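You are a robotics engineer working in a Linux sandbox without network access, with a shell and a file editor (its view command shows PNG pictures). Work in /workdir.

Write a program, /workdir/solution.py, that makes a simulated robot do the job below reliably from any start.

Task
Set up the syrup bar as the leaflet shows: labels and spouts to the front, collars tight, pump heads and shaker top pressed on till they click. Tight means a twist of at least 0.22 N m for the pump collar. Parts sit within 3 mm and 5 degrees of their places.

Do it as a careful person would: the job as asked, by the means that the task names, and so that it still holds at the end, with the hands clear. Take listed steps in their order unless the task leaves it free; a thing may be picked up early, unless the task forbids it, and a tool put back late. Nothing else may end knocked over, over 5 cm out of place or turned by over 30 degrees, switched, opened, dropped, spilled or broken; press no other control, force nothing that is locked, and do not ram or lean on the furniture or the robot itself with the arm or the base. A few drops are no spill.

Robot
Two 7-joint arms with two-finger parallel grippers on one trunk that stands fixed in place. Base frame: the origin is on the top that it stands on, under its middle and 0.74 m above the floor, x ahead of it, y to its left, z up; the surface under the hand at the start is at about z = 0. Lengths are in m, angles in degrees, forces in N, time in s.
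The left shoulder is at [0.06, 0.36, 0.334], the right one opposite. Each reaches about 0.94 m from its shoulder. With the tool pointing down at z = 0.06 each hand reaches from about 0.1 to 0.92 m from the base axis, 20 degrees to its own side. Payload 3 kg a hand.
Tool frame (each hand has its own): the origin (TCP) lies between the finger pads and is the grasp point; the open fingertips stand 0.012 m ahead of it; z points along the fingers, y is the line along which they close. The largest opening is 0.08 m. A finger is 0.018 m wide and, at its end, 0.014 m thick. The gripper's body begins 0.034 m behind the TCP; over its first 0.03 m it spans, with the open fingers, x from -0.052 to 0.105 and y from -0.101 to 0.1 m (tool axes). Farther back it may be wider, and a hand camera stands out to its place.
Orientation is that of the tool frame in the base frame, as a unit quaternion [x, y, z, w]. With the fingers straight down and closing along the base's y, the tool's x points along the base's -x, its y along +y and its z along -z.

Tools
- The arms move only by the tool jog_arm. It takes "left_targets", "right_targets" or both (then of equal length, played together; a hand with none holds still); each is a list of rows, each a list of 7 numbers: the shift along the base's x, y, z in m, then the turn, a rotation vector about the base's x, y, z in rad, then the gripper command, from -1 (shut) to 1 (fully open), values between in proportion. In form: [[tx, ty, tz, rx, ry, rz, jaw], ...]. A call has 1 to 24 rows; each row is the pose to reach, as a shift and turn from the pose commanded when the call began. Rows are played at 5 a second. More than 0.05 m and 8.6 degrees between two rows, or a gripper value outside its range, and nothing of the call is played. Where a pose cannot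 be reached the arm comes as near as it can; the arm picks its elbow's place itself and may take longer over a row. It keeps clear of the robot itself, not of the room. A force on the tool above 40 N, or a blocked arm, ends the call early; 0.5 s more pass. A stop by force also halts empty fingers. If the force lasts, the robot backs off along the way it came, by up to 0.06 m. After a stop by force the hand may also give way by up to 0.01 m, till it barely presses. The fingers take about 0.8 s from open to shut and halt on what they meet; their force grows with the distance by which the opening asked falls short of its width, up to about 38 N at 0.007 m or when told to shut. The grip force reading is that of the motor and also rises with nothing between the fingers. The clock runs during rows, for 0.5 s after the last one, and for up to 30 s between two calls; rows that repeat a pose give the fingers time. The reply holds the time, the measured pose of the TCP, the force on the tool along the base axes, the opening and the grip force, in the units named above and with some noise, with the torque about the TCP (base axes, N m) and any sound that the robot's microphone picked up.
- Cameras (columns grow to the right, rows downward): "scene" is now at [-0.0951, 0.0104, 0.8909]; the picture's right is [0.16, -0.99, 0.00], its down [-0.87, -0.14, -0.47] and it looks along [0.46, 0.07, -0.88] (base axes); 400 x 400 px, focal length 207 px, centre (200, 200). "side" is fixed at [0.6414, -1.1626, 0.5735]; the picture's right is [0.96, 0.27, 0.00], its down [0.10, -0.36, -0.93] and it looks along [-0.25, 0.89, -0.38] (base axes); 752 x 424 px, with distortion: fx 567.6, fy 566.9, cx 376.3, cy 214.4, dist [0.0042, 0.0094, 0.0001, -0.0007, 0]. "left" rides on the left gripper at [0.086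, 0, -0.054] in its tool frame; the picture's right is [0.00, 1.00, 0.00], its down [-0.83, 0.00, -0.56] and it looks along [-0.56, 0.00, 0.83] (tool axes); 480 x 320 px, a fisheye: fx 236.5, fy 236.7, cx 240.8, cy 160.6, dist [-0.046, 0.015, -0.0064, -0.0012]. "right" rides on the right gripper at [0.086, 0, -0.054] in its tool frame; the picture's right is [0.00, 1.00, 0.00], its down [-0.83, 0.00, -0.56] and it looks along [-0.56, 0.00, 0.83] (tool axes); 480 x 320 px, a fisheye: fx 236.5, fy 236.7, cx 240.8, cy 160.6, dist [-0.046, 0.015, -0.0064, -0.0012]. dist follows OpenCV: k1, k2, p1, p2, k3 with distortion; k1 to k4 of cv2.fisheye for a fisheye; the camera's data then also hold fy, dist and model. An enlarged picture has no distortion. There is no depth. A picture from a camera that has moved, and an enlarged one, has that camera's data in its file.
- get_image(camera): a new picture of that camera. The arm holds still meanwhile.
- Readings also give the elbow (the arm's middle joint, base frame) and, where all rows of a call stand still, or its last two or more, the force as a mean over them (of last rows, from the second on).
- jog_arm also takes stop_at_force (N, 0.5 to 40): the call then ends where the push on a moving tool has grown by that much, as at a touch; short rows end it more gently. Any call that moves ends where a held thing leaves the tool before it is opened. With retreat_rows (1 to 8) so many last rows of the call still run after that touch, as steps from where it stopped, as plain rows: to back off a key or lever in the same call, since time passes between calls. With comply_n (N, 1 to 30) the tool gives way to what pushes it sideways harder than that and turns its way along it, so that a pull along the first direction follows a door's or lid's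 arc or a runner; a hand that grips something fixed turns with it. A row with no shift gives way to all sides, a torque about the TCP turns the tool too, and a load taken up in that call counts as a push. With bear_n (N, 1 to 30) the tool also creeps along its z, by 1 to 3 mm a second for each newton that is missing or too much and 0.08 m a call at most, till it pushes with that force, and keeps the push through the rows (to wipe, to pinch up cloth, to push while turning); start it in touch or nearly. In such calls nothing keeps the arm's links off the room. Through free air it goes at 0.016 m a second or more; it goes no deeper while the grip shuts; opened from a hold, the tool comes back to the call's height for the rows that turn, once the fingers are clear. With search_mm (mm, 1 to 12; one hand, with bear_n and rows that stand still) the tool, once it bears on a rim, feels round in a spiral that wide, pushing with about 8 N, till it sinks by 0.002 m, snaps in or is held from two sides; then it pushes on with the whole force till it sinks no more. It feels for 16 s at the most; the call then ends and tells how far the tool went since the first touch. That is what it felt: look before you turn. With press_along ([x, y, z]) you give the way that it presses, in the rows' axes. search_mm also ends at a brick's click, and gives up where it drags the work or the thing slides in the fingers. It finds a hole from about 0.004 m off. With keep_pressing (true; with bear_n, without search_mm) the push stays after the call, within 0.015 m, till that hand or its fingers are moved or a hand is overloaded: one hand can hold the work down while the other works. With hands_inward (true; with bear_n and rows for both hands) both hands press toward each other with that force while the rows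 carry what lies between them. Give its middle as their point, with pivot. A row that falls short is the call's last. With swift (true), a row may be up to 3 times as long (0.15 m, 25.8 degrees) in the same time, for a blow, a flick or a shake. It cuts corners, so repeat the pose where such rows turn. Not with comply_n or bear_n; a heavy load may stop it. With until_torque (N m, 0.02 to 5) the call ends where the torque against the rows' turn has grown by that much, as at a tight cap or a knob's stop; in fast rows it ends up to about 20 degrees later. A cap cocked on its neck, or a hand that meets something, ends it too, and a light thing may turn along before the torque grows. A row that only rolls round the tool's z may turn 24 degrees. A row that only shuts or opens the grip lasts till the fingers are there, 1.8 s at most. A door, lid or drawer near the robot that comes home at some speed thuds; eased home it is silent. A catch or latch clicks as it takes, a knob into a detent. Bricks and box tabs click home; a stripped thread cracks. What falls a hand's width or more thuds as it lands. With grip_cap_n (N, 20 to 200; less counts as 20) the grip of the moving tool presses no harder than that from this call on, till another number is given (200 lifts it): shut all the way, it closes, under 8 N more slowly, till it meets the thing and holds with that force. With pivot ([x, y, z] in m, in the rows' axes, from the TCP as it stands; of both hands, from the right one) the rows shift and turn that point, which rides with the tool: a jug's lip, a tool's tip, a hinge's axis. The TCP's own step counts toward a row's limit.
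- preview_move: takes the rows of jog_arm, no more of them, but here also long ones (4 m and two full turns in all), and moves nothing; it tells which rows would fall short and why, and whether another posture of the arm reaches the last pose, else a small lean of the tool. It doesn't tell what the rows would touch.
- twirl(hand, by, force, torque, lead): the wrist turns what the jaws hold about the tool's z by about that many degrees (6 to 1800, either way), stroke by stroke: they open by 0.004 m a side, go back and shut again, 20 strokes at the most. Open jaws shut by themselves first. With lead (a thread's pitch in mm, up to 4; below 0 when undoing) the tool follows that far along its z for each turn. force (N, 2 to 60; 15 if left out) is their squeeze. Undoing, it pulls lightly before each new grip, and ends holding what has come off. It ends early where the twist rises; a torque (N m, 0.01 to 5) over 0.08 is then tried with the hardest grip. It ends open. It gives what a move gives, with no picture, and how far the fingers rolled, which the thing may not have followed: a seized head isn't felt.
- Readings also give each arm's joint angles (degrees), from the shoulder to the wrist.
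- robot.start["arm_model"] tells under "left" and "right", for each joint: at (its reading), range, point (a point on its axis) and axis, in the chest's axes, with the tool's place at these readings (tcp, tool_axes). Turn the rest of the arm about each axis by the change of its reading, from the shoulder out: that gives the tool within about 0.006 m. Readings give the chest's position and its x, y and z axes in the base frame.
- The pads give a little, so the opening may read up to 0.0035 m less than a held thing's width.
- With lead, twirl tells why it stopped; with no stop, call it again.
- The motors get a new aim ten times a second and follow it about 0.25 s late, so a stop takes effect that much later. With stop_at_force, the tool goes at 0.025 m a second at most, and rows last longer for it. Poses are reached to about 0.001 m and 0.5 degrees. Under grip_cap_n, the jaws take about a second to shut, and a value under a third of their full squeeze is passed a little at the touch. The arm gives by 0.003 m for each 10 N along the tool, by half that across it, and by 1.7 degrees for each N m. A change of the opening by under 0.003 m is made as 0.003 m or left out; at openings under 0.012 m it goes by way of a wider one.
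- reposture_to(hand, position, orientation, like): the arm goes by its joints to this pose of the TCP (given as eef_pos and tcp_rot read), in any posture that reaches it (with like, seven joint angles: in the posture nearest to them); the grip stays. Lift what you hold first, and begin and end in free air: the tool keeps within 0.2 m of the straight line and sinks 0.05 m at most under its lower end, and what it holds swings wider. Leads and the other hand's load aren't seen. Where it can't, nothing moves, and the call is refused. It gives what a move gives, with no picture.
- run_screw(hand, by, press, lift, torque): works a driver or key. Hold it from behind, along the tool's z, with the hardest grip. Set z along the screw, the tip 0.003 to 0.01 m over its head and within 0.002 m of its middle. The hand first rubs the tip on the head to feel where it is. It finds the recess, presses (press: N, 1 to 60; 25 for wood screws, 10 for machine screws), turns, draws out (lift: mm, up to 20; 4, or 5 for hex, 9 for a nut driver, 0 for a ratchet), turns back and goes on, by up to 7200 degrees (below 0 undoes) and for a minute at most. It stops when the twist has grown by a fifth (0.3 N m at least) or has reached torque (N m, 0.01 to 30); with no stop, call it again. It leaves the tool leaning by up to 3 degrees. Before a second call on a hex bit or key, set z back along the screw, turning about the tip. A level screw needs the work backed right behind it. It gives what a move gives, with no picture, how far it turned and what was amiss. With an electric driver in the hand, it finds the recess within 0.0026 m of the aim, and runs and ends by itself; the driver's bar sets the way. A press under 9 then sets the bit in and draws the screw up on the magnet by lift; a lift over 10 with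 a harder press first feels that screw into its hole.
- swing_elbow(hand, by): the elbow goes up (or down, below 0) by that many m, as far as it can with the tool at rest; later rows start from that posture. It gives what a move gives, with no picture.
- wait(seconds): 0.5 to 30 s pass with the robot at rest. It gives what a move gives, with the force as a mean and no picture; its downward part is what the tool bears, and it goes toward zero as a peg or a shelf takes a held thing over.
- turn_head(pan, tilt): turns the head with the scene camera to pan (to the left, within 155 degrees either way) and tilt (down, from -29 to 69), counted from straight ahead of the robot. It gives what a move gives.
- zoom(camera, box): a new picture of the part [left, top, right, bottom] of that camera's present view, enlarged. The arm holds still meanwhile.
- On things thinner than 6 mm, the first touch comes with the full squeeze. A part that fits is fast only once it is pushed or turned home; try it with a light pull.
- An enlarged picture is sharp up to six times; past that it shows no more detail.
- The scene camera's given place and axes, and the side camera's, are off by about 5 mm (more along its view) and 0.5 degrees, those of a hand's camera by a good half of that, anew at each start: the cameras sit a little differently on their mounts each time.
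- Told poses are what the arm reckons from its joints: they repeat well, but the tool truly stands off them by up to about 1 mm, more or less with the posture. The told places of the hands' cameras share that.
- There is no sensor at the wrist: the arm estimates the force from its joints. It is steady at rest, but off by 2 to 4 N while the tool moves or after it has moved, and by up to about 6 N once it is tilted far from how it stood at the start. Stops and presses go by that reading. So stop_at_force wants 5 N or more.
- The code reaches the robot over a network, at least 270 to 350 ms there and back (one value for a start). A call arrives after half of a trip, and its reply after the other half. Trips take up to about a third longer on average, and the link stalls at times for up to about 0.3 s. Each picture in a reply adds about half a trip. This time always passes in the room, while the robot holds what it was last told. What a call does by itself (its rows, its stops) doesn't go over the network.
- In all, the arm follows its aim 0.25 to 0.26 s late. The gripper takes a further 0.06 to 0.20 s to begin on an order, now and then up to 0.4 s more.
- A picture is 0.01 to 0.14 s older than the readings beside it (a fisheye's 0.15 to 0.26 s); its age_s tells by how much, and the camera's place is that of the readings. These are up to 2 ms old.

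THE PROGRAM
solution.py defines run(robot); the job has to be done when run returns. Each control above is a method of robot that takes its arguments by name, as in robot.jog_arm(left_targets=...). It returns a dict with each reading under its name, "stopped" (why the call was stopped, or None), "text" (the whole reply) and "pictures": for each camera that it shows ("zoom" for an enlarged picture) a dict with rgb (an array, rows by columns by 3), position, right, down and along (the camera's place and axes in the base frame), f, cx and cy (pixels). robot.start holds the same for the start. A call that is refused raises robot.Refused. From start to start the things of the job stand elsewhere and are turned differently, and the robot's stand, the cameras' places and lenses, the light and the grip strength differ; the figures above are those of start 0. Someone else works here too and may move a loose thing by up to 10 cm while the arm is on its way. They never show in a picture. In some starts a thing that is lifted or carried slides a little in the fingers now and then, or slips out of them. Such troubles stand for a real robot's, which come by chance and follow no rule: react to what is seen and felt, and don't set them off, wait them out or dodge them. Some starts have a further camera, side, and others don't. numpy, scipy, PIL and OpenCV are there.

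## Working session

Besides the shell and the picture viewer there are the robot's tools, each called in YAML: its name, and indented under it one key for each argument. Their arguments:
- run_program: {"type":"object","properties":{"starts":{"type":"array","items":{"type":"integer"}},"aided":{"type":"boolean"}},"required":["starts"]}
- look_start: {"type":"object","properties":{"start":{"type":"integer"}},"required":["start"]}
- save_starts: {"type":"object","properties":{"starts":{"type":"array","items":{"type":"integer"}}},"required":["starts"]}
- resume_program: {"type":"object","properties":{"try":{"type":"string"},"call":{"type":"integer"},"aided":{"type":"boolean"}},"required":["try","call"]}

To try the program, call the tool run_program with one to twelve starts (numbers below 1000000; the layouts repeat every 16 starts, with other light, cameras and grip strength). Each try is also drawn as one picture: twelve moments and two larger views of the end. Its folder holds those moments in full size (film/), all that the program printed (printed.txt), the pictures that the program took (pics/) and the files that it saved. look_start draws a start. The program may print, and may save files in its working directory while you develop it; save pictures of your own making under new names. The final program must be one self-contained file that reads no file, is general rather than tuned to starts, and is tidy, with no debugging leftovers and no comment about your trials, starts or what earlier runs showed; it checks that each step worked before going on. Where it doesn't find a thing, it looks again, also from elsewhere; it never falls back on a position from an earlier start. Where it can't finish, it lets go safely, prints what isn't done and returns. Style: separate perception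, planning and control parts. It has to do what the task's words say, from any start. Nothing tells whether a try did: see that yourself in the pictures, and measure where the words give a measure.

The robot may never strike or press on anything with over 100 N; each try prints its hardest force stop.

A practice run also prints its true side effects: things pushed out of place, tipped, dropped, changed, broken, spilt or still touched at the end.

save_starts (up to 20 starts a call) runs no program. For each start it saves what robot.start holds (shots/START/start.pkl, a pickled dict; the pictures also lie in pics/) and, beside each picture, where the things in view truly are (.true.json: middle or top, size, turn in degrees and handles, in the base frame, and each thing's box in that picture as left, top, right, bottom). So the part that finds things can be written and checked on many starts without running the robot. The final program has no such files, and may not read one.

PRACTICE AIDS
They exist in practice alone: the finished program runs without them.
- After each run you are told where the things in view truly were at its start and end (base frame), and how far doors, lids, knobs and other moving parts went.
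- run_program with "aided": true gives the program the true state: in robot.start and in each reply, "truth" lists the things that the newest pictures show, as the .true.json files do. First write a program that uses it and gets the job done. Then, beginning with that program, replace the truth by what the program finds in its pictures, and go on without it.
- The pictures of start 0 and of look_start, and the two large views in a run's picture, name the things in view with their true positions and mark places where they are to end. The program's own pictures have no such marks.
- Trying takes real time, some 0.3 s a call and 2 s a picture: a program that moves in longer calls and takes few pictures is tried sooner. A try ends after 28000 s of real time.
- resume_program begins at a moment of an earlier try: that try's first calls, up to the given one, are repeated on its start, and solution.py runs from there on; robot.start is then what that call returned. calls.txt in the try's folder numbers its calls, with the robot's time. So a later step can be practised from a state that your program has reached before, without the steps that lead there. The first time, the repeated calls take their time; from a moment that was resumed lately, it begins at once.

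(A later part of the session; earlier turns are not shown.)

run_program:
  starts: [0,2,4,5]
  aided: true

```text
start 0: the program ran to its end; ended at 90 s after 38 calls; force stops 0; side effects: none; picture: runs/020_start0/film.png
truly, at the start (base frame, m): syrup stand middle [0.432, 0.036, 0.022], turned -90.0 degrees; drip trough middle [0.323, 0.049, 0.01], turned -90.0 degrees; cake batter syrup flask middle [0.605, 0.294, 0.068], turned 87.0 degrees; pump middle [0.488, -0.254, 0.084], turned -92.0 degrees; chocolate syrup flask middle [0.335, 0.304, 0.068], turned 155.0 degrees; pump middle [0.486, -0.306, 0.084], turned -92.0 degrees; raspberry syrup flask middle [0.313, 0.541, 0.068], turned 54.0 degrees; pump middle [0.485, -0.358, 0.084], turned -92.0 degrees; mint syrup flask middle [0.101, 0.201, 0.068], turned -18.0 degrees; pump middle [0.483, -0.41, 0.084], turned -92.0 degrees; sprinkle shaker middle [0.418, 0.443, 0.034], turned -180.0 degrees; pump collar middle [0.208, -0.178, 0.009], turned -122.0 degrees; pump head middle [0.353, -0.217, 0.011], turned -10.0 degrees; pump collar middle [0.258, -0.303, 0.009], turned -68.0 degrees; pump head middle [0.384, -0.378, 0.011], turned 140.0 degrees; pump collar middle [0.179, -0.299, 0.009], turned -75.0 degrees
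truly, at the end (base frame, m): syrup stand middle [0.432, 0.036, 0.022], turned -90.0 degrees; drip trough middle [0.323, 0.049, 0.01], turned -90.0 degrees; cake batter syrup flask middle [0.605, 0.294, 0.068], turned 87.0 degrees; pump middle [0.488, -0.254, 0.084], turned -92.0 degrees; chocolate syrup flask middle [0.335, 0.304, 0.068], turned 155.0 degrees; pump middle [0.486, -0.306, 0.084], turned -92.0 degrees; raspberry syrup flask middle [0.313, 0.541, 0.068], turned 54.0 degrees; pump middle [0.485, -0.358, 0.084], turned -92.0 degrees; mint syrup flask middle [0.101, 0.201, 0.068], turned -18.0 degrees; pump middle [0.483, -0.41, 0.084], turned -92.0 degrees; sprinkle shaker middle [0.418, 0.443, 0.034], turned -180.0 degrees; pump collar middle [0.208, -0.178, 0.009], turned -122.0 degrees; pump head middle [0.353, -0.217, 0.011], turned -10.0 degrees; pump collar middle [0.258, -0.303, 0.009], turned -68.0 degrees; pump head middle [0.384, -0.378, 0.011], turned 140.0 degrees; pump collar middle [0.179, -0.299, 0.009], turned -75.0 degrees
(views).hand, point)
                    ~~~~~~~~~~~~~^^^^^^^
  File "solution.py", line 1483, in go
    raise Trouble("there is no way to get there")
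<run_path>.Trouble: there is no way to get there

start 2: the program ran to its end; ended at 1026 s after 374 calls; force stops 0; side effects: none; picture: runs/020_start2/film.png
truly, at the start (base frame, m): syrup stand middle [0.397, 0.147, 0.022], turned -90.0 degrees; drip trough middle [0.231, 0.184, 0.01], turned -83.0 degrees; cake batter syrup flask middle [0.55, 0.5, 0.068], turned 56.0 degrees; pump middle [0.496, -0.153, 0.084], turned -100.0 degrees; chocolate syrup flask middle [0.218, 0.638, 0.068], turned -21.0 degrees; pump middle [0.487, -0.204, 0.084], turned -100.0 degrees; raspberry syrup flask middle [0.457, 0.556, 0.068], turned 134.0 degrees; pump middle [0.479, -0.255, 0.084], turned -100.0 degrees; mint syrup flask middle [0.384, 0.417, 0.068], turned 37.0 degrees; pump middle [0.47, -0.307, 0.084], turned -100.0 degrees; sprinkle shaker middle [0.335, 0.574, 0.034], turned -115.0 degrees; pump collar middle [0.198, -0.012, 0.009], turned -179.0 degrees; pump head middle [0.364, -0.109, 0.011], turned 97.0 degrees; pump collar middle [0.185, -0.143, 0.009], turned -108.0 degrees; pump head middle [0.366, -0.196, 0.011], turned -7.0 degrees; pump collar middle [0.26, -0.16, 0.009], turned -89.0 degrees
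truly, at the end (base frame, m): syrup stand middle [0.397, 0.147, 0.022], turned -90.0 degrees; drip trough middle [0.364, 0.185, 0.026], turned -90.0 degrees; cake batter syrup flask middle [0.422, 0.299, 0.084], turned -90.0 degrees; pump middle [0.423, 0.299, 0.113], turned -59.0 degrees; chocolate syrup flask middle [0.422, 0.223, 0.084], turned -88.0 degrees; pump middle [0.422, 0.223, 0.113], turned -56.0 degrees; raspberry syrup flask middle [0.422, 0.147, 0.084], turned -90.0 degrees; pump middle [0.422, 0.147, 0.113], turned -56.0 degrees; mint syrup flask middle [0.423, 0.071, 0.084], turned -91.0 degrees; pump middle [0.423, 0.072, 0.113], turned -31.0 degrees; sprinkle shaker middle [0.335, 0.574, 0.034], turned -115.0 degrees; pump collar middle [0.422, 0.299, 0.147], turned -159.0 degrees; pump head middle [0.402, 0.299, 0.191], turned -90.0 degrees; pump collar middle [0.422, 0.147, 0.147], turned -91.0 degrees; pump head middle [0.366, -0.196, 0.011], turned -7.0 degrees; pump collar middle [0.422, 0.223, 0.147], turned -40.0 degrees
head of the chocolate flask: the pump head is out of reach
head of the chocolate flask: the pump head is out of reach
head of the chocolate flask: the pump head is out of reach
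head of the chocolate flask: the pump head is out of reach
head of the chocolate flask: the pump head is out of reach
head of the chocolate flask: the pump head is out of reach
head of the chocolate flask: the pump head is out of reach
head of the chocolate flask: the pump head is out of reach
   r = _fill(self, site, *a)
  File "solution.py", line 1939, in fill
    raise Trouble(f"the {site.name} could not be fitted")
<run_path>.Trouble: the head of the chocolate flask could not be fitted

start 4: the program ran to its end; ended at 693 s after 312 calls; force stops 0; side effects: sb collar3 is still touched; picture: runs/020_start4/film.png
truly, at the start (base frame, m): syrup stand middle [0.435, -0.06, 0.022], turned -92.0 degrees; drip trough middle [0.296, -0.017, 0.01], turned -93.0 degrees; cake batter syrup flask middle [0.456, 0.334, 0.068], turned 88.0 degrees; pump middle [0.469, -0.329, 0.084], turned -96.0 degrees; chocolate syrup flask middle [0.494, 0.224, 0.068], turned -153.0 degrees; pump middle [0.463, -0.381, 0.084], turned -96.0 degrees; raspberry syrup flask middle [0.5, 0.438, 0.068], turned -49.0 degrees; pump middle [0.458, -0.433, 0.084], turned -96.0 degrees; mint syrup flask middle [0.343, 0.293, 0.068], turned 107.0 degrees; pump middle [0.453, -0.484, 0.084], turned -96.0 degrees; sprinkle shaker middle [0.327, 0.408, 0.034], turned -61.0 degrees; pump collar middle [0.185, -0.288, 0.009], turned -116.0 degrees; pump head middle [0.351, -0.298, 0.011], turned 111.0 degrees; pump collar middle [0.248, -0.316, 0.009], turned -99.0 degrees; pump head middle [0.355, -0.383, 0.011], turned 33.0 degrees; pump collar middle [0.206, -0.429, 0.009], turned -69.0 degrees
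truly, at the end (base frame, m): syrup stand middle [0.435, -0.06, 0.022], turned -92.0 degrees; drip trough middle [0.402, -0.02, 0.026], turned -92.0 degrees; cake batter syrup flask middle [0.465, 0.091, 0.084], turned -92.0 degrees; pump middle [0.464, 0.091, 0.113], turned -31.0 degrees; chocolate syrup flask middle [0.462, 0.015, 0.084], turned -92.0 degrees; pump middle [0.462, 0.015, 0.113], turned -32.0 degrees; raspberry syrup flask middle [0.46, -0.06, 0.084], turned -92.0 degrees; pump middle [0.46, -0.061, 0.113], turned -62.0 degrees; mint syrup flask middle [0.458, -0.137, 0.084], turned -92.0 degrees; pump middle [0.458, -0.138, 0.113], turned -62.0 degrees; sprinkle shaker middle [0.327, 0.408, 0.034], turned -61.0 degrees; pump collar middle [0.185, -0.288, 0.009], turned -116.0 degrees; pump head middle [0.351, -0.298, 0.011], turned 111.0 degrees; pump collar middle [0.465, 0.091, 0.147], turned -21.0 degrees; pump head middle [0.355, -0.383, 0.011], turned 33.0 degrees; pump collar middle [0.206, -0.429, 0.009], turned -69.0 degrees
drip trough: the drip trough does not go in
collar of the chocolate flask: there is no way to get there
collar of the chocolate flask: there is no way to get there
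collar of the chocolate flask: there is no way to get there
collar of the chocolate flask: there is no way to get there
collar of the chocolate flask: there is no way to get there
collar of the chocolate flask: there is no way to get there
collar of the chocolate flask: there is no way to get there
collar of the chocolate flask: there is no way to get there
 r = _fill(self, site, *a)
  File "solution.py", line 1939, in fill
    raise Trouble(f"the {site.name} could not be fitted")
<run_path>.Trouble: the collar of the chocolate flask could not be fitted

start 5: the program ran to its end; ended at 94 s after 38 calls; force stops 0; side effects: none; picture: runs/020_start5/film.png
truly, at the start (base frame, m): syrup stand middle [0.38, -0.05, 0.022], turned -89.0 degrees; drip trough middle [0.508, 0.027, 0.01], turned -99.0 degrees; cake batter syrup flask middle [0.436, 0.244, 0.068], turned -175.0 degrees; pump middle [0.482, -0.354, 0.084], turned -105.0 degrees; chocolate syrup flask middle [0.506, 0.471, 0.068], turned 173.0 degrees; pump middle [0.468, -0.405, 0.084], turned -105.0 degrees; raspberry syrup flask middle [0.498, 0.348, 0.068], turned -135.0 degrees; pump middle [0.455, -0.455, 0.084], turned -105.0 degrees; mint syrup flask middle [0.208, 0.011, 0.068], turned 123.0 degrees; pump middle [0.442, -0.505, 0.084], turned -105.0 degrees; sprinkle shaker middle [0.23, 0.412, 0.034], turned -48.0 degrees; pump collar middle [0.168, -0.248, 0.009], turned 109.0 degrees; pump head middle [0.328, -0.306, 0.011], turned -11.0 degrees; pump collar middle [0.227, -0.219, 0.009], turned -91.0 degrees; pump head middle [0.349, -0.401, 0.011], turned -20.0 degrees; pump collar middle [0.232, -0.449, 0.009], turned -94.0 degrees
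truly, at the end (base frame, m): syrup stand middle [0.38, -0.05, 0.022], turned -89.0 degrees; drip trough middle [0.508, 0.027, 0.01], turned -99.0 degrees; cake batter syrup flask middle [0.436, 0.244, 0.068], turned -175.0 degrees; pump middle [0.482, -0.354, 0.084], turned -105.0 degrees; chocolate syrup flask middle [0.506, 0.471, 0.068], turned 173.0 degrees; pump middle [0.468, -0.405, 0.084], turned -105.0 degrees; raspberry syrup flask middle [0.498, 0.348, 0.068], turned -135.0 degrees; pump middle [0.455, -0.455, 0.084], turned -105.0 degrees; mint syrup flask middle [0.208, 0.011, 0.068], turned 123.0 degrees; pump middle [0.442, -0.505, 0.084], turned -105.0 degrees; sprinkle shaker middle [0.23, 0.412, 0.034], turned -48.0 degrees; pump collar middle [0.168, -0.248, 0.009], turned 109.0 degrees; pump head middle [0.328, -0.306, 0.011], turned -11.0 degrees; pump collar middle [0.227, -0.219, 0.009], turned -91.0 degrees; pump head middle [0.349, -0.401, 0.011], turned -20.0 degrees; pump collar middle [0.232, -0.449, 0.009], turned -94.0 degrees
(views).hand, point)
                    ~~~~~~~~~~~~~^^^^^^^
  File "solution.py", line 1483, in go
    raise Trouble("there is no way to get there")
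<run_path>.Trouble: there is no way to get there
```

```bash
cd /workdir; for s in 0 5; do W=200 dev/lg 020_start$s 28 | cut -c1-200; done; for s in 2 4; do echo ---- $s; grep -E "==|!!|TRUTH|found|REAL|REFUSED|twirl|heard|done" runs/020_start$s/log.txt | cut -c1-260 | sed -E "s/ t [0-9.]+ p.*w 0/ w 0/"; done
```

```text
 calibrated scene 0.65 ERR [-1. 0.2 0. ] yaw -0.3 tilt 0.0/0
 #35 found rack [484. -332. 0.] 
 #35 found cake batter flask [605. 294. 0.] ERR [-0.3 0.2 -0.5] yaw -0.3 tilt 0.0/0
 #35 found chocolate flask [335. 305. 0.] ERR [0.1 1.3 -0.5] yaw -1.2 tilt 0.0/0
 #35 found raspberry flask [313. 543. 0.] ERR [0.1 2. -0.5] yaw -0.5 tilt 0.0/0
 #35 found mint flask [101. 203. 0.] ERR [-0.3 2.3 -0.5] yaw -0.7 tilt 0.0/0
 #35 found sprinkle shaker [418. 444. 0.] ERR [-0.3 1.1 -0. ] yaw 0.0 tilt 0.0/0
 #35 found drip trough [321. 51. 0.] ERR [-2.3 1.8 0. ] yaw -0.1 tilt 0.0/0
 #35 found pump collar [207. -177. 0.] ERR [-1.2 0.6 -0.5] yaw -0.0 tilt 0.0/0
 #35 found pump collar [177. -299. 0.] ERR [-2.1 0.3 -0.5] yaw 0.0 tilt 0.0/0
 #35 found pump collar [257. -303. 0.] ERR [-1.1 -0.5 -0.5] yaw -0.0 tilt 0.0/0
 #35 found pump head [370. -394. 0.] ERR [-1.8 -0.2 -0.5] yaw 2.3 tilt 0.0/0
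 #35 found pump head [355. -197. 0.] ERR [-2.2 -0.2 -0.5] yaw -2.4 tilt 0.0/0
 #35 found pump head [169. 243. 0.] 
 #35 found pump head [241. 226. 0.] 
 #35 found shaker top [119. -40. 0.] 
#37 reposture_to {} REFUSED it found no way there; nothing moved left [0.231 -0.398 0.204] [62.5 55.2 27.0 56.8 -23.0 72.6 -34.0]
#37 reposture_to {} REFUSED it found no way there; nothing moved left [0.231 -0.398 0.204] [57.8 57.9 36.9 56.2 -31.9 74.5 -31.0]
Traceback (most recent call last):
 File "solution.py" line 2037 in run
 try: (globals().get(experiment) or _run)(SPY)
 ~~~~~~~~~~~~~~~~~~~~~~~~~~~~~~~~~~~~~^^^^^
 File "solution.py" line 1947 in run
 job.sites = leaflet_steps(job.scout.explore())
 ~~~~~~~~~~~~~~~~~^^
 File "solution.py" line 1515 in explore
 self.search(INVENTORY)
 ~~~~~~~~~~~^^^^^^^^^^^
 File "solution.py" line 1589 in search
 self.look_round(self.mover.go(views).hand point)
 ~~~~~~~~~~~~~^^^^^^^
 File "solution.py" line 1483 in go
 raise Trouble("there is no way to get there")
<run_path>.Trouble: there is no way to get there

!! (views).hand point)
 ~~~~~~~~~~~~~^^^^^^^
 File "solution.py" line 1483 in go
 raise Trouble("there is no way to get there")
<run_path>.Trouble: there is no way to get there

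REAL 88 cpu 34
 calibrated scene 0.61 ERR [-0.7 1.8 0.1] yaw -0.3 tilt 0.0/0
 #35 found rack [462. -429. 0.] 
 #35 found cake batter flask [436. 248. 0.] ERR [-0. 3.5 -0.5] yaw -0.5 tilt 0.0/0
 #35 found raspberry flask [498. 352. 0.] ERR [-0.1 4.5 -0.5] yaw -1.1 tilt 0.0/0
 #35 found mint flask [207. 12. 0.] ERR [-0.9 0.9 -0.5] yaw -0.3 tilt 0.0/0
 #35 found sprinkle shaker [228. 416. 0.] ERR [-2.3 3.6 0. ] yaw -0.0 tilt 0.0/0
 #35 found drip trough [508. 30. 0.] ERR [-0. 3.4 0. ] yaw 0.2 tilt 0.0/0
 #35 found pump collar [168. -249. 0.] ERR [-0.2 -0.9 -0.5] yaw -0.0 tilt 0.0/0
 #35 found pump collar [226. -219. 0.] ERR [-0.6 -0.1 -0.5] yaw -0.0 tilt 0.0/0
 #35 found pump collar [352. -531. 0.] 
 #35 found pump head [234. 297. 0.] 
 #35 found pump head [356. -381. 0.] ERR [-0.2 0.6 -0.5] yaw -1.8 tilt 0.0/0
 #35 found pump head [332. -286. 0.] ERR [-0.8 -0.2 -0.5] yaw -1.7 tilt 0.0/0
 #35 found pump head [217. 193. 0.] 
 #35 found shaker top [234. -131. 0.] 
#37 reposture_to {} REFUSED it found no way there; nothing moved left [0.231 -0.398 0.204] [62.5 55.2 27.0 56.8 -23.0 72.6 -34.0]
#37 reposture_to {} REFUSED it found no way there; nothing moved left [0.231 -0.398 0.204] [57.8 57.9 36.9 56.2 -31.9 74.5 -31.0]
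Traceback (most recent call last):
 File "solution.py" line 2037 in run
 try: (globals().get(experiment) or _run)(SPY)
 ~~~~~~~~~~~~~~~~~~~~~~~~~~~~~~~~~~~~~^^^^^
 File "solution.py" line 1947 in run
 job.sites = leaflet_steps(job.scout.explore())
 ~~~~~~~~~~~~~~~~~^^
 File "solution.py" line 1515 in explore
 self.search(INVENTORY)
 ~~~~~~~~~~~^^^^^^^^^^^
 File "solution.py" line 1589 in search
 self.look_round(self.mover.go(views).hand point)
 ~~~~~~~~~~~~~^^^^^^^
 File "solution.py" line 1483 in go
 raise Trouble("there is no way to get there")
<run_path>.Trouble: there is no way to get there

!! (views).hand point)
 ~~~~~~~~~~~~~^^^^^^^
 File "solution.py" line 1483 in go
 raise Trouble("there is no way to get there")
<run_path>.Trouble: there is no way to get there

REAL 91 cpu 36
---- 2
   #11 found stand [401. 148.   0.] ERR [4.3 1.3 0. ] yaw 0.1 tilt 0.0/0
   #33 found rack [ 483. -231.    0.] 
   #33 found cake batter flask [552. 501.   0.] ERR [ 1.9  0.8 -0.5] yaw 0.0 tilt 0.0/0
   #33 found raspberry flask [459. 557.   0.] ERR [ 1.8  1.  -0.5] yaw -0.0 tilt 0.0/0
   #33 found mint flask [386. 417.   0.] ERR [ 2.   0.  -0.5] yaw 0.2 tilt 0.0/0
   #33 found sprinkle shaker [343. 581.   0.] ERR [7.5 6.8 0. ] yaw 0.0 tilt 0.0/0
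   #33 found drip trough [232. 185.   0.] ERR [1.3 0.6 0. ] yaw -0.6 tilt 0.0/0
   #33 found pump collar [199. -12.   0.] ERR [ 0.7 -0.4 -0.5] yaw -0.0 tilt 0.0/0
   #33 found pump collar [ 274. -267.    0.] 
   #33 found pump collar [ 261. -161.    0.] ERR [ 0.7 -0.7 -0.5] yaw 0.0 tilt 0.0/0
   #33 found pump collar [ 186. -144.    0.] ERR [ 0.8 -1.2 -0.5] yaw 0.0 tilt 0.0/0
   #33 found pump head [ 369. -177.    0.] ERR [-0.2 -1.2 -0.5] yaw -2.4 tilt 0.0/0
   #33 found pump head [ 345. -113.    0.] ERR [ 1.6 -0.6 -0.5] yaw 1.2 tilt 0.0/0
   #33 found pump head [217. 410.   0.] 
   #33 found shaker top [256.  -5.   0.] 
   #50 found pump head [162. 405.   0.] 
   #53 found chocolate flask [216. 638.   0.] ERR [-1.5 -0.2 -0.5] yaw 4.9 tilt 0.0/0
== drip trough
   done drip trough [('drip trough', [0.364, 0.185, 0.026], -90.0, 0)]
== cake batter flask
#80 reposture_to {} REFUSED it found no way there; nothing moved right [0.465, -0.153, 0.74] [18.3, -8.0, 5.8, 67.4, 4.7, 109.0, -13.6]
#80 reposture_to {} REFUSED it found no way there; nothing moved right [0.465, -0.153, 0.74] [18.3, -8.0, 5.8, 67.4, 4.7, 109.0, -13.6]
   done cake batter flask [('cake batter', [0.421, 0.3, 0.084], -90.0, 0)]
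== chocolate flask
   done chocolate flask [('chocolate s', [0.422, 0.224, 0.084], -90.0, 0)]
== raspberry flask
   done raspberry flask [('raspberry s', [0.422, 0.147, 0.084], -89.0, 0)]
== mint flask
   done mint flask [('mint syrup ', [0.423, 0.072, 0.084], -90.0, 0)]
== pump of the cake batter flask
   done pump of the cake batter flask [('cake batter', [0.421, 0.3, 0.084], -90.0, 0), ('pump', [0.422, 0.3, 0.113], -60.0, 0)]
== pump of the chocolate flask
   done pump of the chocolate flask [('chocolate s', [0.422, 0.224, 0.084], -90.0, 0), ('pump', [0.421, 0.224, 0.113], -60.0, 0)]
== pump of the raspberry flask
   done pump of the raspberry flask [('raspberry s', [0.422, 0.147, 0.084], -89.0, 0), ('pump', [0.421, 0.148, 0.113], -60.0, 0)]
== pump of the mint flask
   done pump of the mint flask [('mint syrup ', [0.423, 0.071, 0.084], -90.0, 0), ('pump', [0.423, 0.072, 0.113], -30.0, 0)]
== collar of the cake batter flask
#281 twirl {'by': 900, 'force': 22, 'torque': 0.4, 'lead': 3.3} l  w 0.0551 0.0  fingers rolled: 804.0 | strokes: 7 | stopped: the twist at the wrist rose to the torque asked for
   done collar of the cake batter flask [('cake batter', [0.422, 0.3, 0.084], -90.0, 0), ('pump', [0.422, 0.3, 0.113], -59.0, 0), ('pump collar', [0.422, 0.3, 0.147], -159.0, 0)]
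== collar of the chocolate flask
#301 twirl {'by': 900, 'force': 22, 'torque': 0.4, 'lead': 3.285} l  w 0.0559 0.0  fingers rolled: 749.0 | strokes: 7 | stopped: the twist at the wrist rose to the torque asked for
   done collar of the chocolate flask [('chocolate s', [0.422, 0.223, 0.084], -88.0, 0), ('pump', [0.422, 0.223, 0.113], -56.0, 0), ('pump collar', [0.422, 0.223, 0.147], -40.0, 0)]
== collar of the raspberry flask
#329 twirl {'by': 900, 'force': 22, 'torque': 0.4, 'lead': 3.245} l  w 0.0547 0.1  fingers rolled: 755.0 | strokes: 8 | stopped: the twist at the wrist rose to the torque asked for
   done collar of the raspberry flask [('raspberry s', [0.422, 0.147, 0.084], -90.0, 0), ('pump', [0.422, 0.147, 0.113], -56.0, 0), ('pump collar', [0.422, 0.147, 0.147], -91.0, 0)]
== collar of the mint flask
#349 twirl {'by': 900, 'force': 22, 'torque': 0.4, 'lead': 3.125} l  w 0.0547 0.1  fingers rolled: 789.0 | strokes: 7 | stopped: the twist at the wrist rose to the torque asked for
   done collar of the mint flask [('mint syrup ', [0.423, 0.071, 0.084], -91.0, 0), ('pump', [0.423, 0.072, 0.113], -31.0, 0)]
== head of the cake batter flask
#369 jog_arm {'stop_at_force': 22} l d=[  0.    0.  -23.6] j=-1.00 n=12 w 0.0272 35.8  heard: snap | stopped in row 10 (left hand): the force on the tool changed by as much as was ask
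   done head of the cake batter flask [('cake batter', [0.422, 0.299, 0.084], -90.0, 0), ('pump', [0.423, 0.299, 0.113], -59.0, 0), ('pump collar', [0.422, 0.299, 0.147], -159.0, 0), ('pump head', [0.402, 0.299, 0.191], -90.0, 0)]
== head of the chocolate flask
!! head of the chocolate flask: the pump head is out of reach
!! head of the chocolate flask: the pump head is out of reach
!! head of the chocolate flask: the pump head is out of reach
!! head of the chocolate flask: the pump head is out of reach
!! head of the chocolate flask: the pump head is out of reach
!! head of the chocolate flask: the pump head is out of reach
!! head of the chocolate flask: the pump head is out of reach
!! head of the chocolate flask: the pump head is out of reach
!!    r = _fill(self, site, *a)
REAL 744 cpu 230
---- 4
   #11 found stand [437. -60.   0.] ERR [1.7 0.  0. ] yaw -0.6 tilt 0.0/0
   #35 found rack [ 461. -408.    0.] 
   #35 found cake batter flask [456. 333.   0.] ERR [ 0.1 -0.8 -0.5] yaw 0.6 tilt 0.0/0
   #35 found chocolate flask [493. 223.   0.] ERR [-0.5 -0.7 -0.5] yaw -1.7 tilt 0.0/0
   #35 found raspberry flask [500. 437.   0.] ERR [-0.4 -1.1 -0.5] yaw -0.9 tilt 0.0/0
   #35 found mint flask [343. 293.   0.] ERR [ 0.1 -0.4 -0.5] yaw -1.1 tilt 0.0/0
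   #35 found sprinkle shaker [326. 407.   0.] ERR [-0.5 -0.7  0. ] yaw -0.0 tilt 0.0/0
   #35 found drip trough [297. -12.   0.] ERR [0.7 5.1 0. ] yaw -0.0 tilt 0.0/0
   #35 found pump collar [ 186. -290.    0.] ERR [ 0.6 -1.8 -0.5] yaw 0.0 tilt 0.0/0
   #35 found pump collar [ 248. -318.    0.] ERR [ 0.4 -1.7 -0.5] yaw 0.0 tilt 0.0/0
   #35 found pump head [198. 136.   0.] 
   #35 found pump head [ 331. -307.    0.] ERR [-0.7 -0.6 -0.5] yaw 2.2 tilt 0.0/0
   #35 found pump head [ 344. -368.    0.] ERR [-0.1 -1.9 -0.5] yaw -0.6 tilt 0.0/0
   #35 found pump head [349. 213.   0.] 
   #35 found shaker top [ 225. -157.    0.] 
#37 reposture_to {} REFUSED it found no way there; nothing moved left [0.261, -0.398, 0.204] [72.0, 55.0, 6.0, 52.8, -5.1, 72.5, -43.0]
#37 reposture_to {} REFUSED it found no way there; nothing moved left [0.261, -0.398, 0.204] [67.0, 55.8, 15.8, 52.6, -13.6, 73.1, -40.0]
   #40 found pump collar [ 205. -430.    0.] ERR [-1.5 -0.6 -0.5] yaw 0.0 tilt 0.0/0
   #40 found pump collar [ 259. -502.    0.] 
== drip trough
!! drip trough: the drip trough does not go in
   done drip trough [('drip trough', [0.402, -0.02, 0.026], -92.0, 0)]
== cake batter flask
   done cake batter flask [('cake batter', [0.465, 0.091, 0.084], -92.0, 0)]
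== chocolate flask
   done chocolate flask [('chocolate s', [0.462, 0.015, 0.084], -92.0, 0)]
== raspberry flask
   done raspberry flask [('raspberry s', [0.46, -0.06, 0.084], -92.0, 0)]
== mint flask
   done mint flask [('mint syrup ', [0.458, -0.137, 0.084], -92.0, 0)]
== pump of the cake batter flask
   done pump of the cake batter flask [('cake batter', [0.465, 0.091, 0.084], -92.0, 0), ('pump', [0.465, 0.09, 0.113], -31.0, 0)]
== pump of the chocolate flask
   done pump of the chocolate flask [('chocolate s', [0.462, 0.015, 0.084], -92.0, 0), ('pump', [0.462, 0.015, 0.113], -32.0, 0)]
== pump of the raspberry flask
   done pump of the raspberry flask [('raspberry s', [0.46, -0.06, 0.084], -92.0, 0), ('pump', [0.46, -0.061, 0.113], -62.0, 0)]
== pump of the mint flask
   done pump of the mint flask [('mint syrup ', [0.458, -0.137, 0.084], -92.0, 0), ('pump', [0.458, -0.138, 0.113], -62.0, 0)]
== collar of the cake batter flask
#275 reposture_to {} REFUSED it found no way there; nothing moved left [0.248, -0.318, 0.085] [64.6, 45.8, 11.8, 88.8, -11.6, 46.7, -39.0]
#296 twirl {'by': 900, 'force': 22, 'torque': 0.4, 'lead': 3.198} l  w 0.0553 0.0  fingers rolled: 738.0 | strokes: 7 | stopped: the twist at the wrist rose to the torque asked for
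   done collar of the cake batter flask [('cake batter', [0.465, 0.091, 0.084], -92.0, 0), ('pump', [0.464, 0.091, 0.113], -31.0, 0), ('pump collar', [0.465, 0.091, 0.147], -21.0, 0)]
== collar of the chocolate flask
!! collar of the chocolate flask: there is no way to get there
!! collar of the chocolate flask: there is no way to get there
!! collar of the chocolate flask: there is no way to get there
!! collar of the chocolate flask: there is no way to get there
!! collar of the chocolate flask: there is no way to get there
!! collar of the chocolate flask: there is no way to get there
!! collar of the chocolate flask: there is no way to get there
!! collar of the chocolate flask: there is no way to get there
!!  r = _fill(self, site, *a)
REAL 507 cpu 190
```

```bash
cd /workdir; export OMP_NUM_THREADS=1 OPENBLAS_NUM_THREADS=1; ls runs/020_start2/cp* runs/020_start4/cp* | tr '\n' ' '; R=1 Q=1 W=250 dev/lg 020_start4 297 330 | head -30;  R=1 Q=1 W=250 dev/lg 020_start2 76 82; R=1 Q=1 W=250 dev/lg 020_start4 24 40 | grep -v found\ ; R=1 Q=1 W=250 dev/lg 020_start4 272 277; R=1 Q=1 W=250 dev/lg 020_start2 370 380 | head
```

```text
runs/020_start2/cp_106.pkl runs/020_start2/cp_132.pkl runs/020_start2/cp_154.pkl runs/020_start2/cp_177.pkl runs/020_start2/cp_200.pkl runs/020_start2/cp_220.pkl runs/020_start2/cp_241.pkl runs/020_start2/cp_260.pkl runs/020_start2/cp_283.pkl runs/020_start2/cp_303.pkl runs/020_start2/cp_331.pkl runs/020_start2/cp_351.pkl runs/020_start2/cp_372.pkl runs/020_start2/cp_53.pkl runs/020_start2/cp_79.pkl runs/020_start4/cp_111.pkl runs/020_start4/cp_135.pkl runs/020_start4/cp_156.pkl runs/020_start4/cp_187.pkl runs/020_start4/cp_207.pkl runs/020_start4/cp_228.pkl runs/020_start4/cp_249.pkl runs/020_start4/cp_272.pkl runs/020_start4/cp_298.pkl runs/020_start4/cp_40.pkl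 runs/020_start4/cp_82.pkl #297 jog l d=[1.3 -0.6 70. ] j=0.38 n=4 p [0.4663 0.0906 0.2297] F [-2.0 0.0 -0.5] w 0.0553 0.0 
 #298 measure pump collar 0.78 87 moved [0.2 1.2 0.1] 0.0 ERR [0.4 1. 0.1] yaw -0.0 tilt 0.0/0
 done collar of the cake batter flask [(cake batter [0.465 0.091 0.084] -92.0 0) (pump [0.464 0.091 0.113] -31.0 0) (pump collar [0.465 0.091 0.147] -21.0 0)]
== collar of the chocolate flask
CHECKPOINT 298 cpu 119 real 426
#299 rep l p [0.3892 0.2064 0.8419] F [1.3 -1.2 0.0] w 0.0553 0.1 q [23.2 -10.2 1.1 50.4 0.7 119.8 -0.3] dq 2 
#300 rep r p [0.5929 -0.7056 0.3398] F [-0.3 1.1 0.6] w 0.0304 0.0 q [-29.3 6.2 -3.7 115.4 0.2 40.1 1.1] dq 4 
#301 rep r p [0.2246 -0.5194 0.0649] F [0.3 -0.2 1.4] w 0.0304 0.0 q [-71.8 13.6 39.5 157.7 143.2 -15.1 -14.7] dq 2 
#302 rep r p [0.2591 -0.502 0.0855] F [-1.0 0.2 0.9] w 0.0304 0.1 q [-69.6 11.9 41.7 153.7 155.1 -19.3 -4.8] dq 1 
#303 jog r d=[0. 0. 0.] j=0.35 n=1 p [0.2592 -0.5019 0.0851] F [-1.0 0.5 0.9] w 0.0543 0.2 
 #304 measure pump collar 0.78 105 moved [-0.1 -0.3 0.2] 0.0 
#305 jog r d=[-0.1 -0.3 -20. ] j=0.35 n=2 p [0.2592 -0.5021 0.0652] F [0.7 0.8 1.7] w 0.0543 0.1 
#306 jog {F10} r d=[0. 0. -50.] j=0.35 n=3 p [0.2586 -0.5026 0.0147] F [0.6 1.6 3.7] w 0.0543 0.1 
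 #307 measure pump collar 0.83 104 moved [0.1 -0.4 0.3] 0.0 
#308 jog r d=[0. 0. 0.] j=-1.00 n=1 p [0.2585 -0.5024 0.0149] F [0.7 1.4 3.6] w 0.0359 26.4 
#309 jog r d=[0. 0. 40.] j=-1.00 n=3 p [0.2592 -0.5027 0.0556] F [0.7 1.8 0.0] w 0.0359 26.2 
!! collar of the chocolate flask: there is no way to get there
!! collar of the chocolate flask: there is no way to get there
!! collar of the chocolate flask: there is no way to get there
!! collar of the chocolate flask: there is no way to get there
!! collar of the chocolate flask: there is no way to get there
!! collar of the chocolate flask: there is no way to get there
!! collar of the chocolate flask: there is no way to get there
!! collar of the chocolate flask: there is no way to get there
Traceback (most recent call last):
 File "solution.py" line 2037 in run
 try: (globals().get(experiment) or _run)(SPY)
 ~~~~~~~~~~~~~~~~~~~~~~~~~~~~~~~~~~~~~^^^^^
 File "solution.py" line 1949 in run
 job.fill(site)
#76 jog {F7} r d=[0. 0. -16.3] j=-1.00 n=9 p [0.3455 0.1845 0.0359] F [1.0 1.3 0.3] w 0.0027 36.0 stopped in row 7: FORCE
#77 jog r d=[0. 0. 0.] j=-0.55 n=1 p [0.3456 0.1844 0.0358] F [0.1 0.7 0.3] w 0.0177 0.1 
#78 jog r d=[0.9 -0.5 69.9] r0.6 j=-0.55 n=4 p [0.3463 0.183 0.1056] F [1.7 0.0 -1.6] w 0.0177 0.0 
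 #79 measure drip trough 0.65 145 moved [1.6 -0.2 0.1] 0.1 ERR [1.5 -0.9 0. ] yaw 0.3 tilt 0.0/0
 done drip trough [(drip trough [0.364 0.185 0.026] -90.0 0)]
== cake batter flask
CHECKPOINT 79 cpu 49 real 132
#80 reposture_to {} REFUSED it found no way there; nothing moved right [0.465 -0.153 0.74] [18.3 -8.0 5.8 67.4 4.7 109.0 -13.6]
#80 reposture_to {} REFUSED it found no way there; nothing moved right [0.465 -0.153 0.74] [18.3 -8.0 5.8 67.4 4.7 109.0 -13.6]
#80 rep r p [0.4647 -0.154 0.7405] F [0.1 2.2 0.5] w 0.0177 0.0 q [19.4 -7.8 4.8 66.9 4.5 109.4 -13.6] dq 1 
#81 rep r p [0.4234 -0.3603 0.8427] F [0.4 0.4 0.4] w 0.0177 0.1 q [0.9 -10.1 -0.8 50.1 0.0 119.9 0.2] dq 1 
#82 rep l p [0.5361 0.5796 0.3314] F [1.8 0.4 -0.7] w 0.0801 0.1 q [-8.1 -2.4 -19.3 121.0 9.7 64.3 -110.8] dq 15 
#24 jog r d=[0. 0. 0.] r90.0 j=1.00 n=12 p [0.4346 -0.0591 0.2001] F [0.5 1.1 0.1] w 0.08 0.0 
 calibrated right 0.68 ERR [-1.1 -0.9 0. ] yaw 0.3 tilt 0.0/0
#26 rep r p [0.563 -0.0506 0.4236] F [-0.6 0.4 0.1] w 0.08 0.0 q [-36.8 25.7 81.8 95.0 -22.9 83.7 -122.3] dq 1 
#27 rep r p [0.423 -0.3601 0.8422] F [-2.3 1.2 0.9] w 0.08 0.1 q [-6.0 -10.2 4.1 50.3 1.6 119.9 -0.8] dq 6 
 calibrated scene 0.62 ERR [-1.1 -0.9 -0. ] yaw 0.3 tilt 0.0/0
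#36 rep l p [0.4023 -0.328 0.3662] F [1.8 -0.4 0.8] w 0.08 0.0 q [63.4 42.2 -0.6 52.3 2.5 80.5 -22.8] dq 2 
#37 rep l p [0.3888 0.2071 0.8421] F [0.8 -0.8 0.8] w 0.08 0.1 q [26.7 -10.2 -1.2 50.2 -0.5 120.0 0.3] dq 2 
#38 rep r p [0.3022 -0.4704 0.3338] F [-1.9 3.4 1.7] w 0.08 0.0 q [-92.6 -88.0 46.9 157.9 48.7 103.2 103.7] dq 4 
#39 rep r p [0.3022 -0.4701 0.2043] F [-1.4 0.7 3.5] w 0.08 0.1 q [-83.8 -89.5 70.0 170.3 70.3 93.0 105.6] dq 5 
== drip trough
CHECKPOINT 40 cpu 35 real 93
area [[-0.02 0.7800000000000005] [-0.85 0.6080000000000014]]
 stand [433.93 -60.87 0.01] -92 ERR [-1.1 -0.9 0. ] yaw 0.3 tilt 0.0/0
 leaflet [551.21 -9.09 0. ] -90 
 rack [460.52 -407.84 0. ] 84 
 pump [452.75 -485.45 6. ] 84 ERR [-0.3 -1.5 0. ] yaw -0.0 tilt 0.0/0
 pump [457.93 -433.71 6. ] 84 ERR [-0.1 -0.7 0. ] yaw -0.0 tilt 0.0/0
 pump [463.12 -381.97 6. ] 84 ERR [0.1 -1. 0. ] yaw -0.0 tilt 0.0/0
 pump [468.3 -330.23 6. ] 84 ERR [-0.7 -1.2 0. ] yaw -0.0 tilt 0.0/0
 cake batter flask [456.11 333.2 0. ] -1 {0: 0.0 3: 0.0} ERR [0.1 -0.8 -0.5] yaw 0.6 tilt 0.0/0
 chocolate flask [493.47 223.34 0. ] 25 {3: 0.03} ERR [-0.5 -0.7 -0.5] yaw -1.7 tilt 0.0/0
 raspberry flask [499.62 436.9 0. ] 40 {3: 0.63} ERR [-0.4 -1.1 -0.5] yaw -0.9 tilt 0.0/0
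 mint flask [343.07 292.62 0. ] 16 {3: 0.01} ERR [0.1 -0.4 -0.5] yaw -1.1 tilt 0.0/0
 sprinkle shaker [326.46 407.27 0. ] 0 ERR [-0.5 -0.7 0. ] yaw -0.0 tilt 0.0/0
 drip trough [296.7 -11.89 0. ] 87 ERR [0.7 5.1 0. ] yaw -0.0 tilt 0.0/0
 pump collar [185.64 -289.83 0. ] 0 ERR [0.6 -1.8 -0.5] yaw 0.0 tilt 0.0/0
 pump collar [248.44 -317.73 0. ] 0 ERR [0.4 -1.7 -0.5] yaw 0.0 tilt 0.0/0
 pump head [198.31 135.55 0. ] -14 
 pump head [331.46 -306.65 0. ] 113 ERR [-0.7 -0.6 -0.5] yaw 2.2 tilt 0.0/0
 pump head [343.92 -367.6 0. ] 32 ERR [-0.1 -1.9 -0.5] yaw -0.6 tilt 0.0/0
 pump head [349.45 213.38 0. ] -42 
 shaker top [224.79 -156.57 0. ] 25 
 pump collar [204.52 -429.64 0. ] 0 ERR [-1.5 -0.6 -0.5] yaw 0.0 tilt 0.0/0
 pump collar [259.06 -502.09 0. ] 0 
 #272 measure pump 0.67 173 moved [-0.1 -0.5 0.1] -0.2 ERR [-1.5 0.1 0.1] yaw 0.0 tilt 0.0/0
 done pump of the mint flask [(mint syrup [0.458 -0.137 0.084] -92.0 0) (pump [0.458 -0.138 0.113] -62.0 0)]
== collar of the cake batter flask
CHECKPOINT 272 cpu 116 real 364
#273 rep r p [0.4234 -0.3606 0.8427] F [-0.8 1.2 1.6] w 0.0304 0.0 q [-0.1 -10.0 -0.1 50.0 0.1 119.9 -0.3] dq 0 
#274 rep l p [0.3795 -0.2777 0.2493] F [-0.3 -0.6 1.4] w 0.0499 0.1 q [57.6 32.7 7.0 84.8 -3.0 60.9 -27.9] dq 1 
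#275 reposture_to {} REFUSED it found no way there; nothing moved left [0.248 -0.318 0.085] [64.6 45.8 11.8 88.8 -11.6 46.7 -39.0]
#275 rep l p [0.2489 -0.317 0.0853] F [1.5 0.5 -0.4] w 0.0499 0.0 q [58.6 47.0 19.2 88.4 -19.2 48.0 -35.0] dq 0 
#276 jog l d=[0. 0. 0.] j=0.35 n=1 p [0.2484 -0.3174 0.0848] F [1.1 1.1 -0.8] w 0.054 0.1 
 #277 measure pump collar 0.87 105 moved [1.1 1.8 0.1] -0.0 ERR [1.5 0.1 -0.4] yaw -0.0 tilt 0.0/0
#370 jog l d=[0. 0. 0.] j=0.15 n=1 p [0.4225 0.2995 0.1958] F [-0.3 0.5 0.0] w 0.0462 0.0 
#371 jog l d=[17.5 0.8 67.4] j=0.15 n=4 p [0.4401 0.3012 0.2639] F [0.6 1.5 -2.4] w 0.0462 0.1 
 #372 measure pump head 0.77 195 moved [0.2 0.1 0.1] 0.2 ERR [-0.4 0.6 -0.4] yaw 0.3 tilt 0.0/0
 done head of the cake batter flask [(cake batter [0.422 0.299 0.084] -90.0 0) (pump [0.423 0.299 0.113] -59.0 0) (pump collar [0.422 0.299 0.147] -159.0 0) (pump head [0.402 0.299 0.191] -90.0 0)]
== head of the chocolate flask
CHECKPOINT 372 cpu 178 real 692
!! head of the chocolate flask: the pump head is out of reach
!! head of the chocolate flask: the pump head is out of reach
!! head of the chocolate flask: the pump head is out of reach
!! head of the chocolate flask: the pump head is out of reach
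```

```bash
cd /workdir; W=200 dev/lg 020_start4 41 75
```

```text
 #43 measure drip trough 0.62 259 moved [-1. -6.8 -0. ] 0.1 ERR [-0.3 -1.7 -0. ] yaw 0.1 tilt 0.0/0
#45 jog r d=[0. 0. 0.] j=-0.55 n=1 p [0.2779 -0.0108 0.0898] F [-1.2 1.5 1.6] w 0.0178 0.1 
 #46 measure drip trough 0.61 167 moved [0.1 0.1 0. ] -0.0 ERR [-0.2 -1.5 0. ] yaw 0.0 tilt 0.0/0
#47 jog r d=[-0.9 -6.8 -20. ] j=-0.55 n=2 p [0.2764 -0.0181 0.0698] F [-0.2 1.9 3.0] w 0.0178 0.0 
#48 jog {F10} r d=[0. 0. -50.] j=-0.55 n=3 p [0.2766 -0.0176 0.0201] F [-2.1 2.3 4.0] w 0.0178 0.0 
 #49 measure drip trough 0.58 119 moved [-1.1 0. -0. ] -0.2 ERR [-1.3 -1.6 -0. ] yaw -0.2 tilt 0.0/0
#50 jog r d=[-0.6 0. -0.1] j=-0.55 n=1 p [0.2757 -0.0176 0.02] F [-2.1 2.3 3.5] w 0.0178 0.0 
#51 jog r d=[0. 0. 0.] j=-1.00 n=1 p [0.2756 -0.0176 0.0201] F [-2.1 2.9 4.0] w 0.0027 25.6 
#52 jog r d=[0. 0. 60.] j=-1.00 n=5 p [0.2756 -0.0181 0.0797] F [0.0 1.7 -2.1] w 0.0027 26.3 
 #54 in hand 0.5 123 [-0. 0. 0.4] [-0.2 -0.2 -0. ] ERR [0.4 -1.7 0.6] yaw -0.9 tilt 0.5/0 | before ERR [0.4 -1.7 1.1] yaw -0.9 tilt 0.3/0
 #54 measure stand 0.78 304 moved [-0.2 -0.1 0. ] -0.0 ERR [-1.3 -1. 0. ] yaw 0.3 tilt 0.0/0
#55 jog r d=[-0.2 -0.1 0.4] j=-1.00 n=1 p [0.3825 -0.0216 0.0718] F [-1.0 0.5 -1.0] w 0.0027 26.2 
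#56 jog {F8} r d=[0. 0. -25.] j=-1.00 n=2 p [0.382 -0.0215 0.0466] F [-1.2 1.5 0.0] w 0.0027 25.7 
 #57 in hand 0.55 122 [-0. 0.2 0.3] [0.2 0.3 0.2] ERR [-0.1 -2.1 0. ] yaw -0.9 tilt 0.3/0 | before ERR [0. -2. 0.2] yaw -0.7 tilt 0.0/0
 #57 measure stand 0.61 312 moved [-0.3 1.3 0. ] -0.7 ERR [-1.6 0.3 0. ] yaw -0.4 tilt 0.0/0
#58 jog r d=[0.4 1.9 0.3] r0.6 j=-1.00 n=1 p [0.3825 -0.0198 0.0468] F [-0.5 1.1 0.2] w 0.0027 26.1 
#59 jog {F8} r d=[0. 0. -1.] j=-1.00 n=1 p [0.3824 -0.0199 0.046] F [-0.2 1.0 0.0] w 0.0027 26.3 
#60 jog r d=[0.1 0.2 -0.2] j=-1.00 n=1 p [0.3824 -0.0201 0.0455] F [-0.5 1.1 0.6] w 0.0027 26.2 
#61 jog r d=[0.1 0.3 0.1] j=-1.00 n=1 p [0.3824 -0.0191 0.0461] F [-1.0 0.8 -0.2] w 0.0027 25.9 
#62 jog r d=[0.1 -0.3 -0.3] j=-1.00 n=1 p [0.3826 -0.0188 0.0451] F [-1.1 -0.3 0.2] w 0.0027 26.1 
#63 jog r d=[0. -0.5 0.3] j=-1.00 n=1 p [0.3826 -0.0199 0.046] F [-0.8 0.7 -0.4] w 0.0027 26.2 
#64 jog r d=[0. 0.2 -0.2] j=-1.00 n=1 p [0.3831 -0.02 0.0452] F [-1.1 0.9 -1.0] w 0.0027 25.7 
#65 jog {F7} r d=[0. 0. -15.7] j=-1.00 n=8 p [0.3834 -0.0205 0.0389] F [-1.7 -0.4 1.2] w 0.0027 25.8 stopped in row 5: FORCE
#66 jog {F11} r d=[0. 0. -11.8] j=-1.00 n=6 p [0.3834 -0.0205 0.0389] F [-1.9 -0.3 3.2] w 0.0027 25.4 stopped in row 3: FORCE
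!! drip trough: the drip trough does not go in
#67 jog r d=[-0.8 0.9 32.8] j=-1.00 n=2 p [0.382 -0.0188 0.0717] F [-0.5 0.4 -1.2] w 0.0027 25.8 
 #68 in hand 0.73 110 [0.1 0.9 0. ] [-0.1 -1.2 -0.9] ERR [-1.1 -2.1 -0. ] yaw 0.5 tilt 0.9/0 | before ERR [-0.2 -2.6 0. ] yaw -0.4 tilt 0.4/0
 #68 measure stand 0.77 308 moved [0.1 -1.3 0.1] 0.7 ERR [-1.5 -1. 0.1] yaw 0.3 tilt 0.0/0
#69 jog r d=[0.5 -1.9 0. ] r1.2 j=-1.00 n=1 p [0.383 -0.0206 0.0711] F [-0.5 1.0 -0.4] w 0.0027 25.6 
#70 jog {F8} r d=[0. 0. -25.] j=-1.00 n=2 p [0.3826 -0.0206 0.0469] F [-0.9 0.8 0.7] w 0.0027 25.6 
 #71 in hand 0.67 111 [0. 0.4 -0.1] [-0.3 0. -0.1] ERR [-0.9 -2.1 -0.8] yaw 0.6 tilt 0.6/1 | before ERR [-0.5 -2.1 -0.9] yaw 0.5 tilt 0.3/1
 #71 measure stand 0.77 281 moved [-0.1 0.5 0.3] -0.1 ERR [-1.6 -0.6 0.3] yaw 0.2 tilt 0.0/0
#72 jog r d=[0.3 0.6 -0.1] j=-1.00 n=1 p [0.3832 -0.0198 0.0468] F [-0.8 0.7 -0.1] w 0.0027 25.8 
#73 jog {F8} r d=[0. 0. -1.] j=-1.00 n=1 p [0.3826 -0.0201 0.0459] F [-0.6 0.7 0.1] w 0.0027 26.2 
#74 jog r d=[0.5 -0.5 -0.2] j=-1.00 n=1 p [0.3834 -0.0212 0.0451] F [-0.4 1.4 0.0] w 0.0027 26.0 
#75 jog r d=[0.1 0.2 0.3] j=-1.00 n=1 p [0.3834 -0.0211 0.0453] F [-0.7 1.5 0.0] w 0.0027 25.9 
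```

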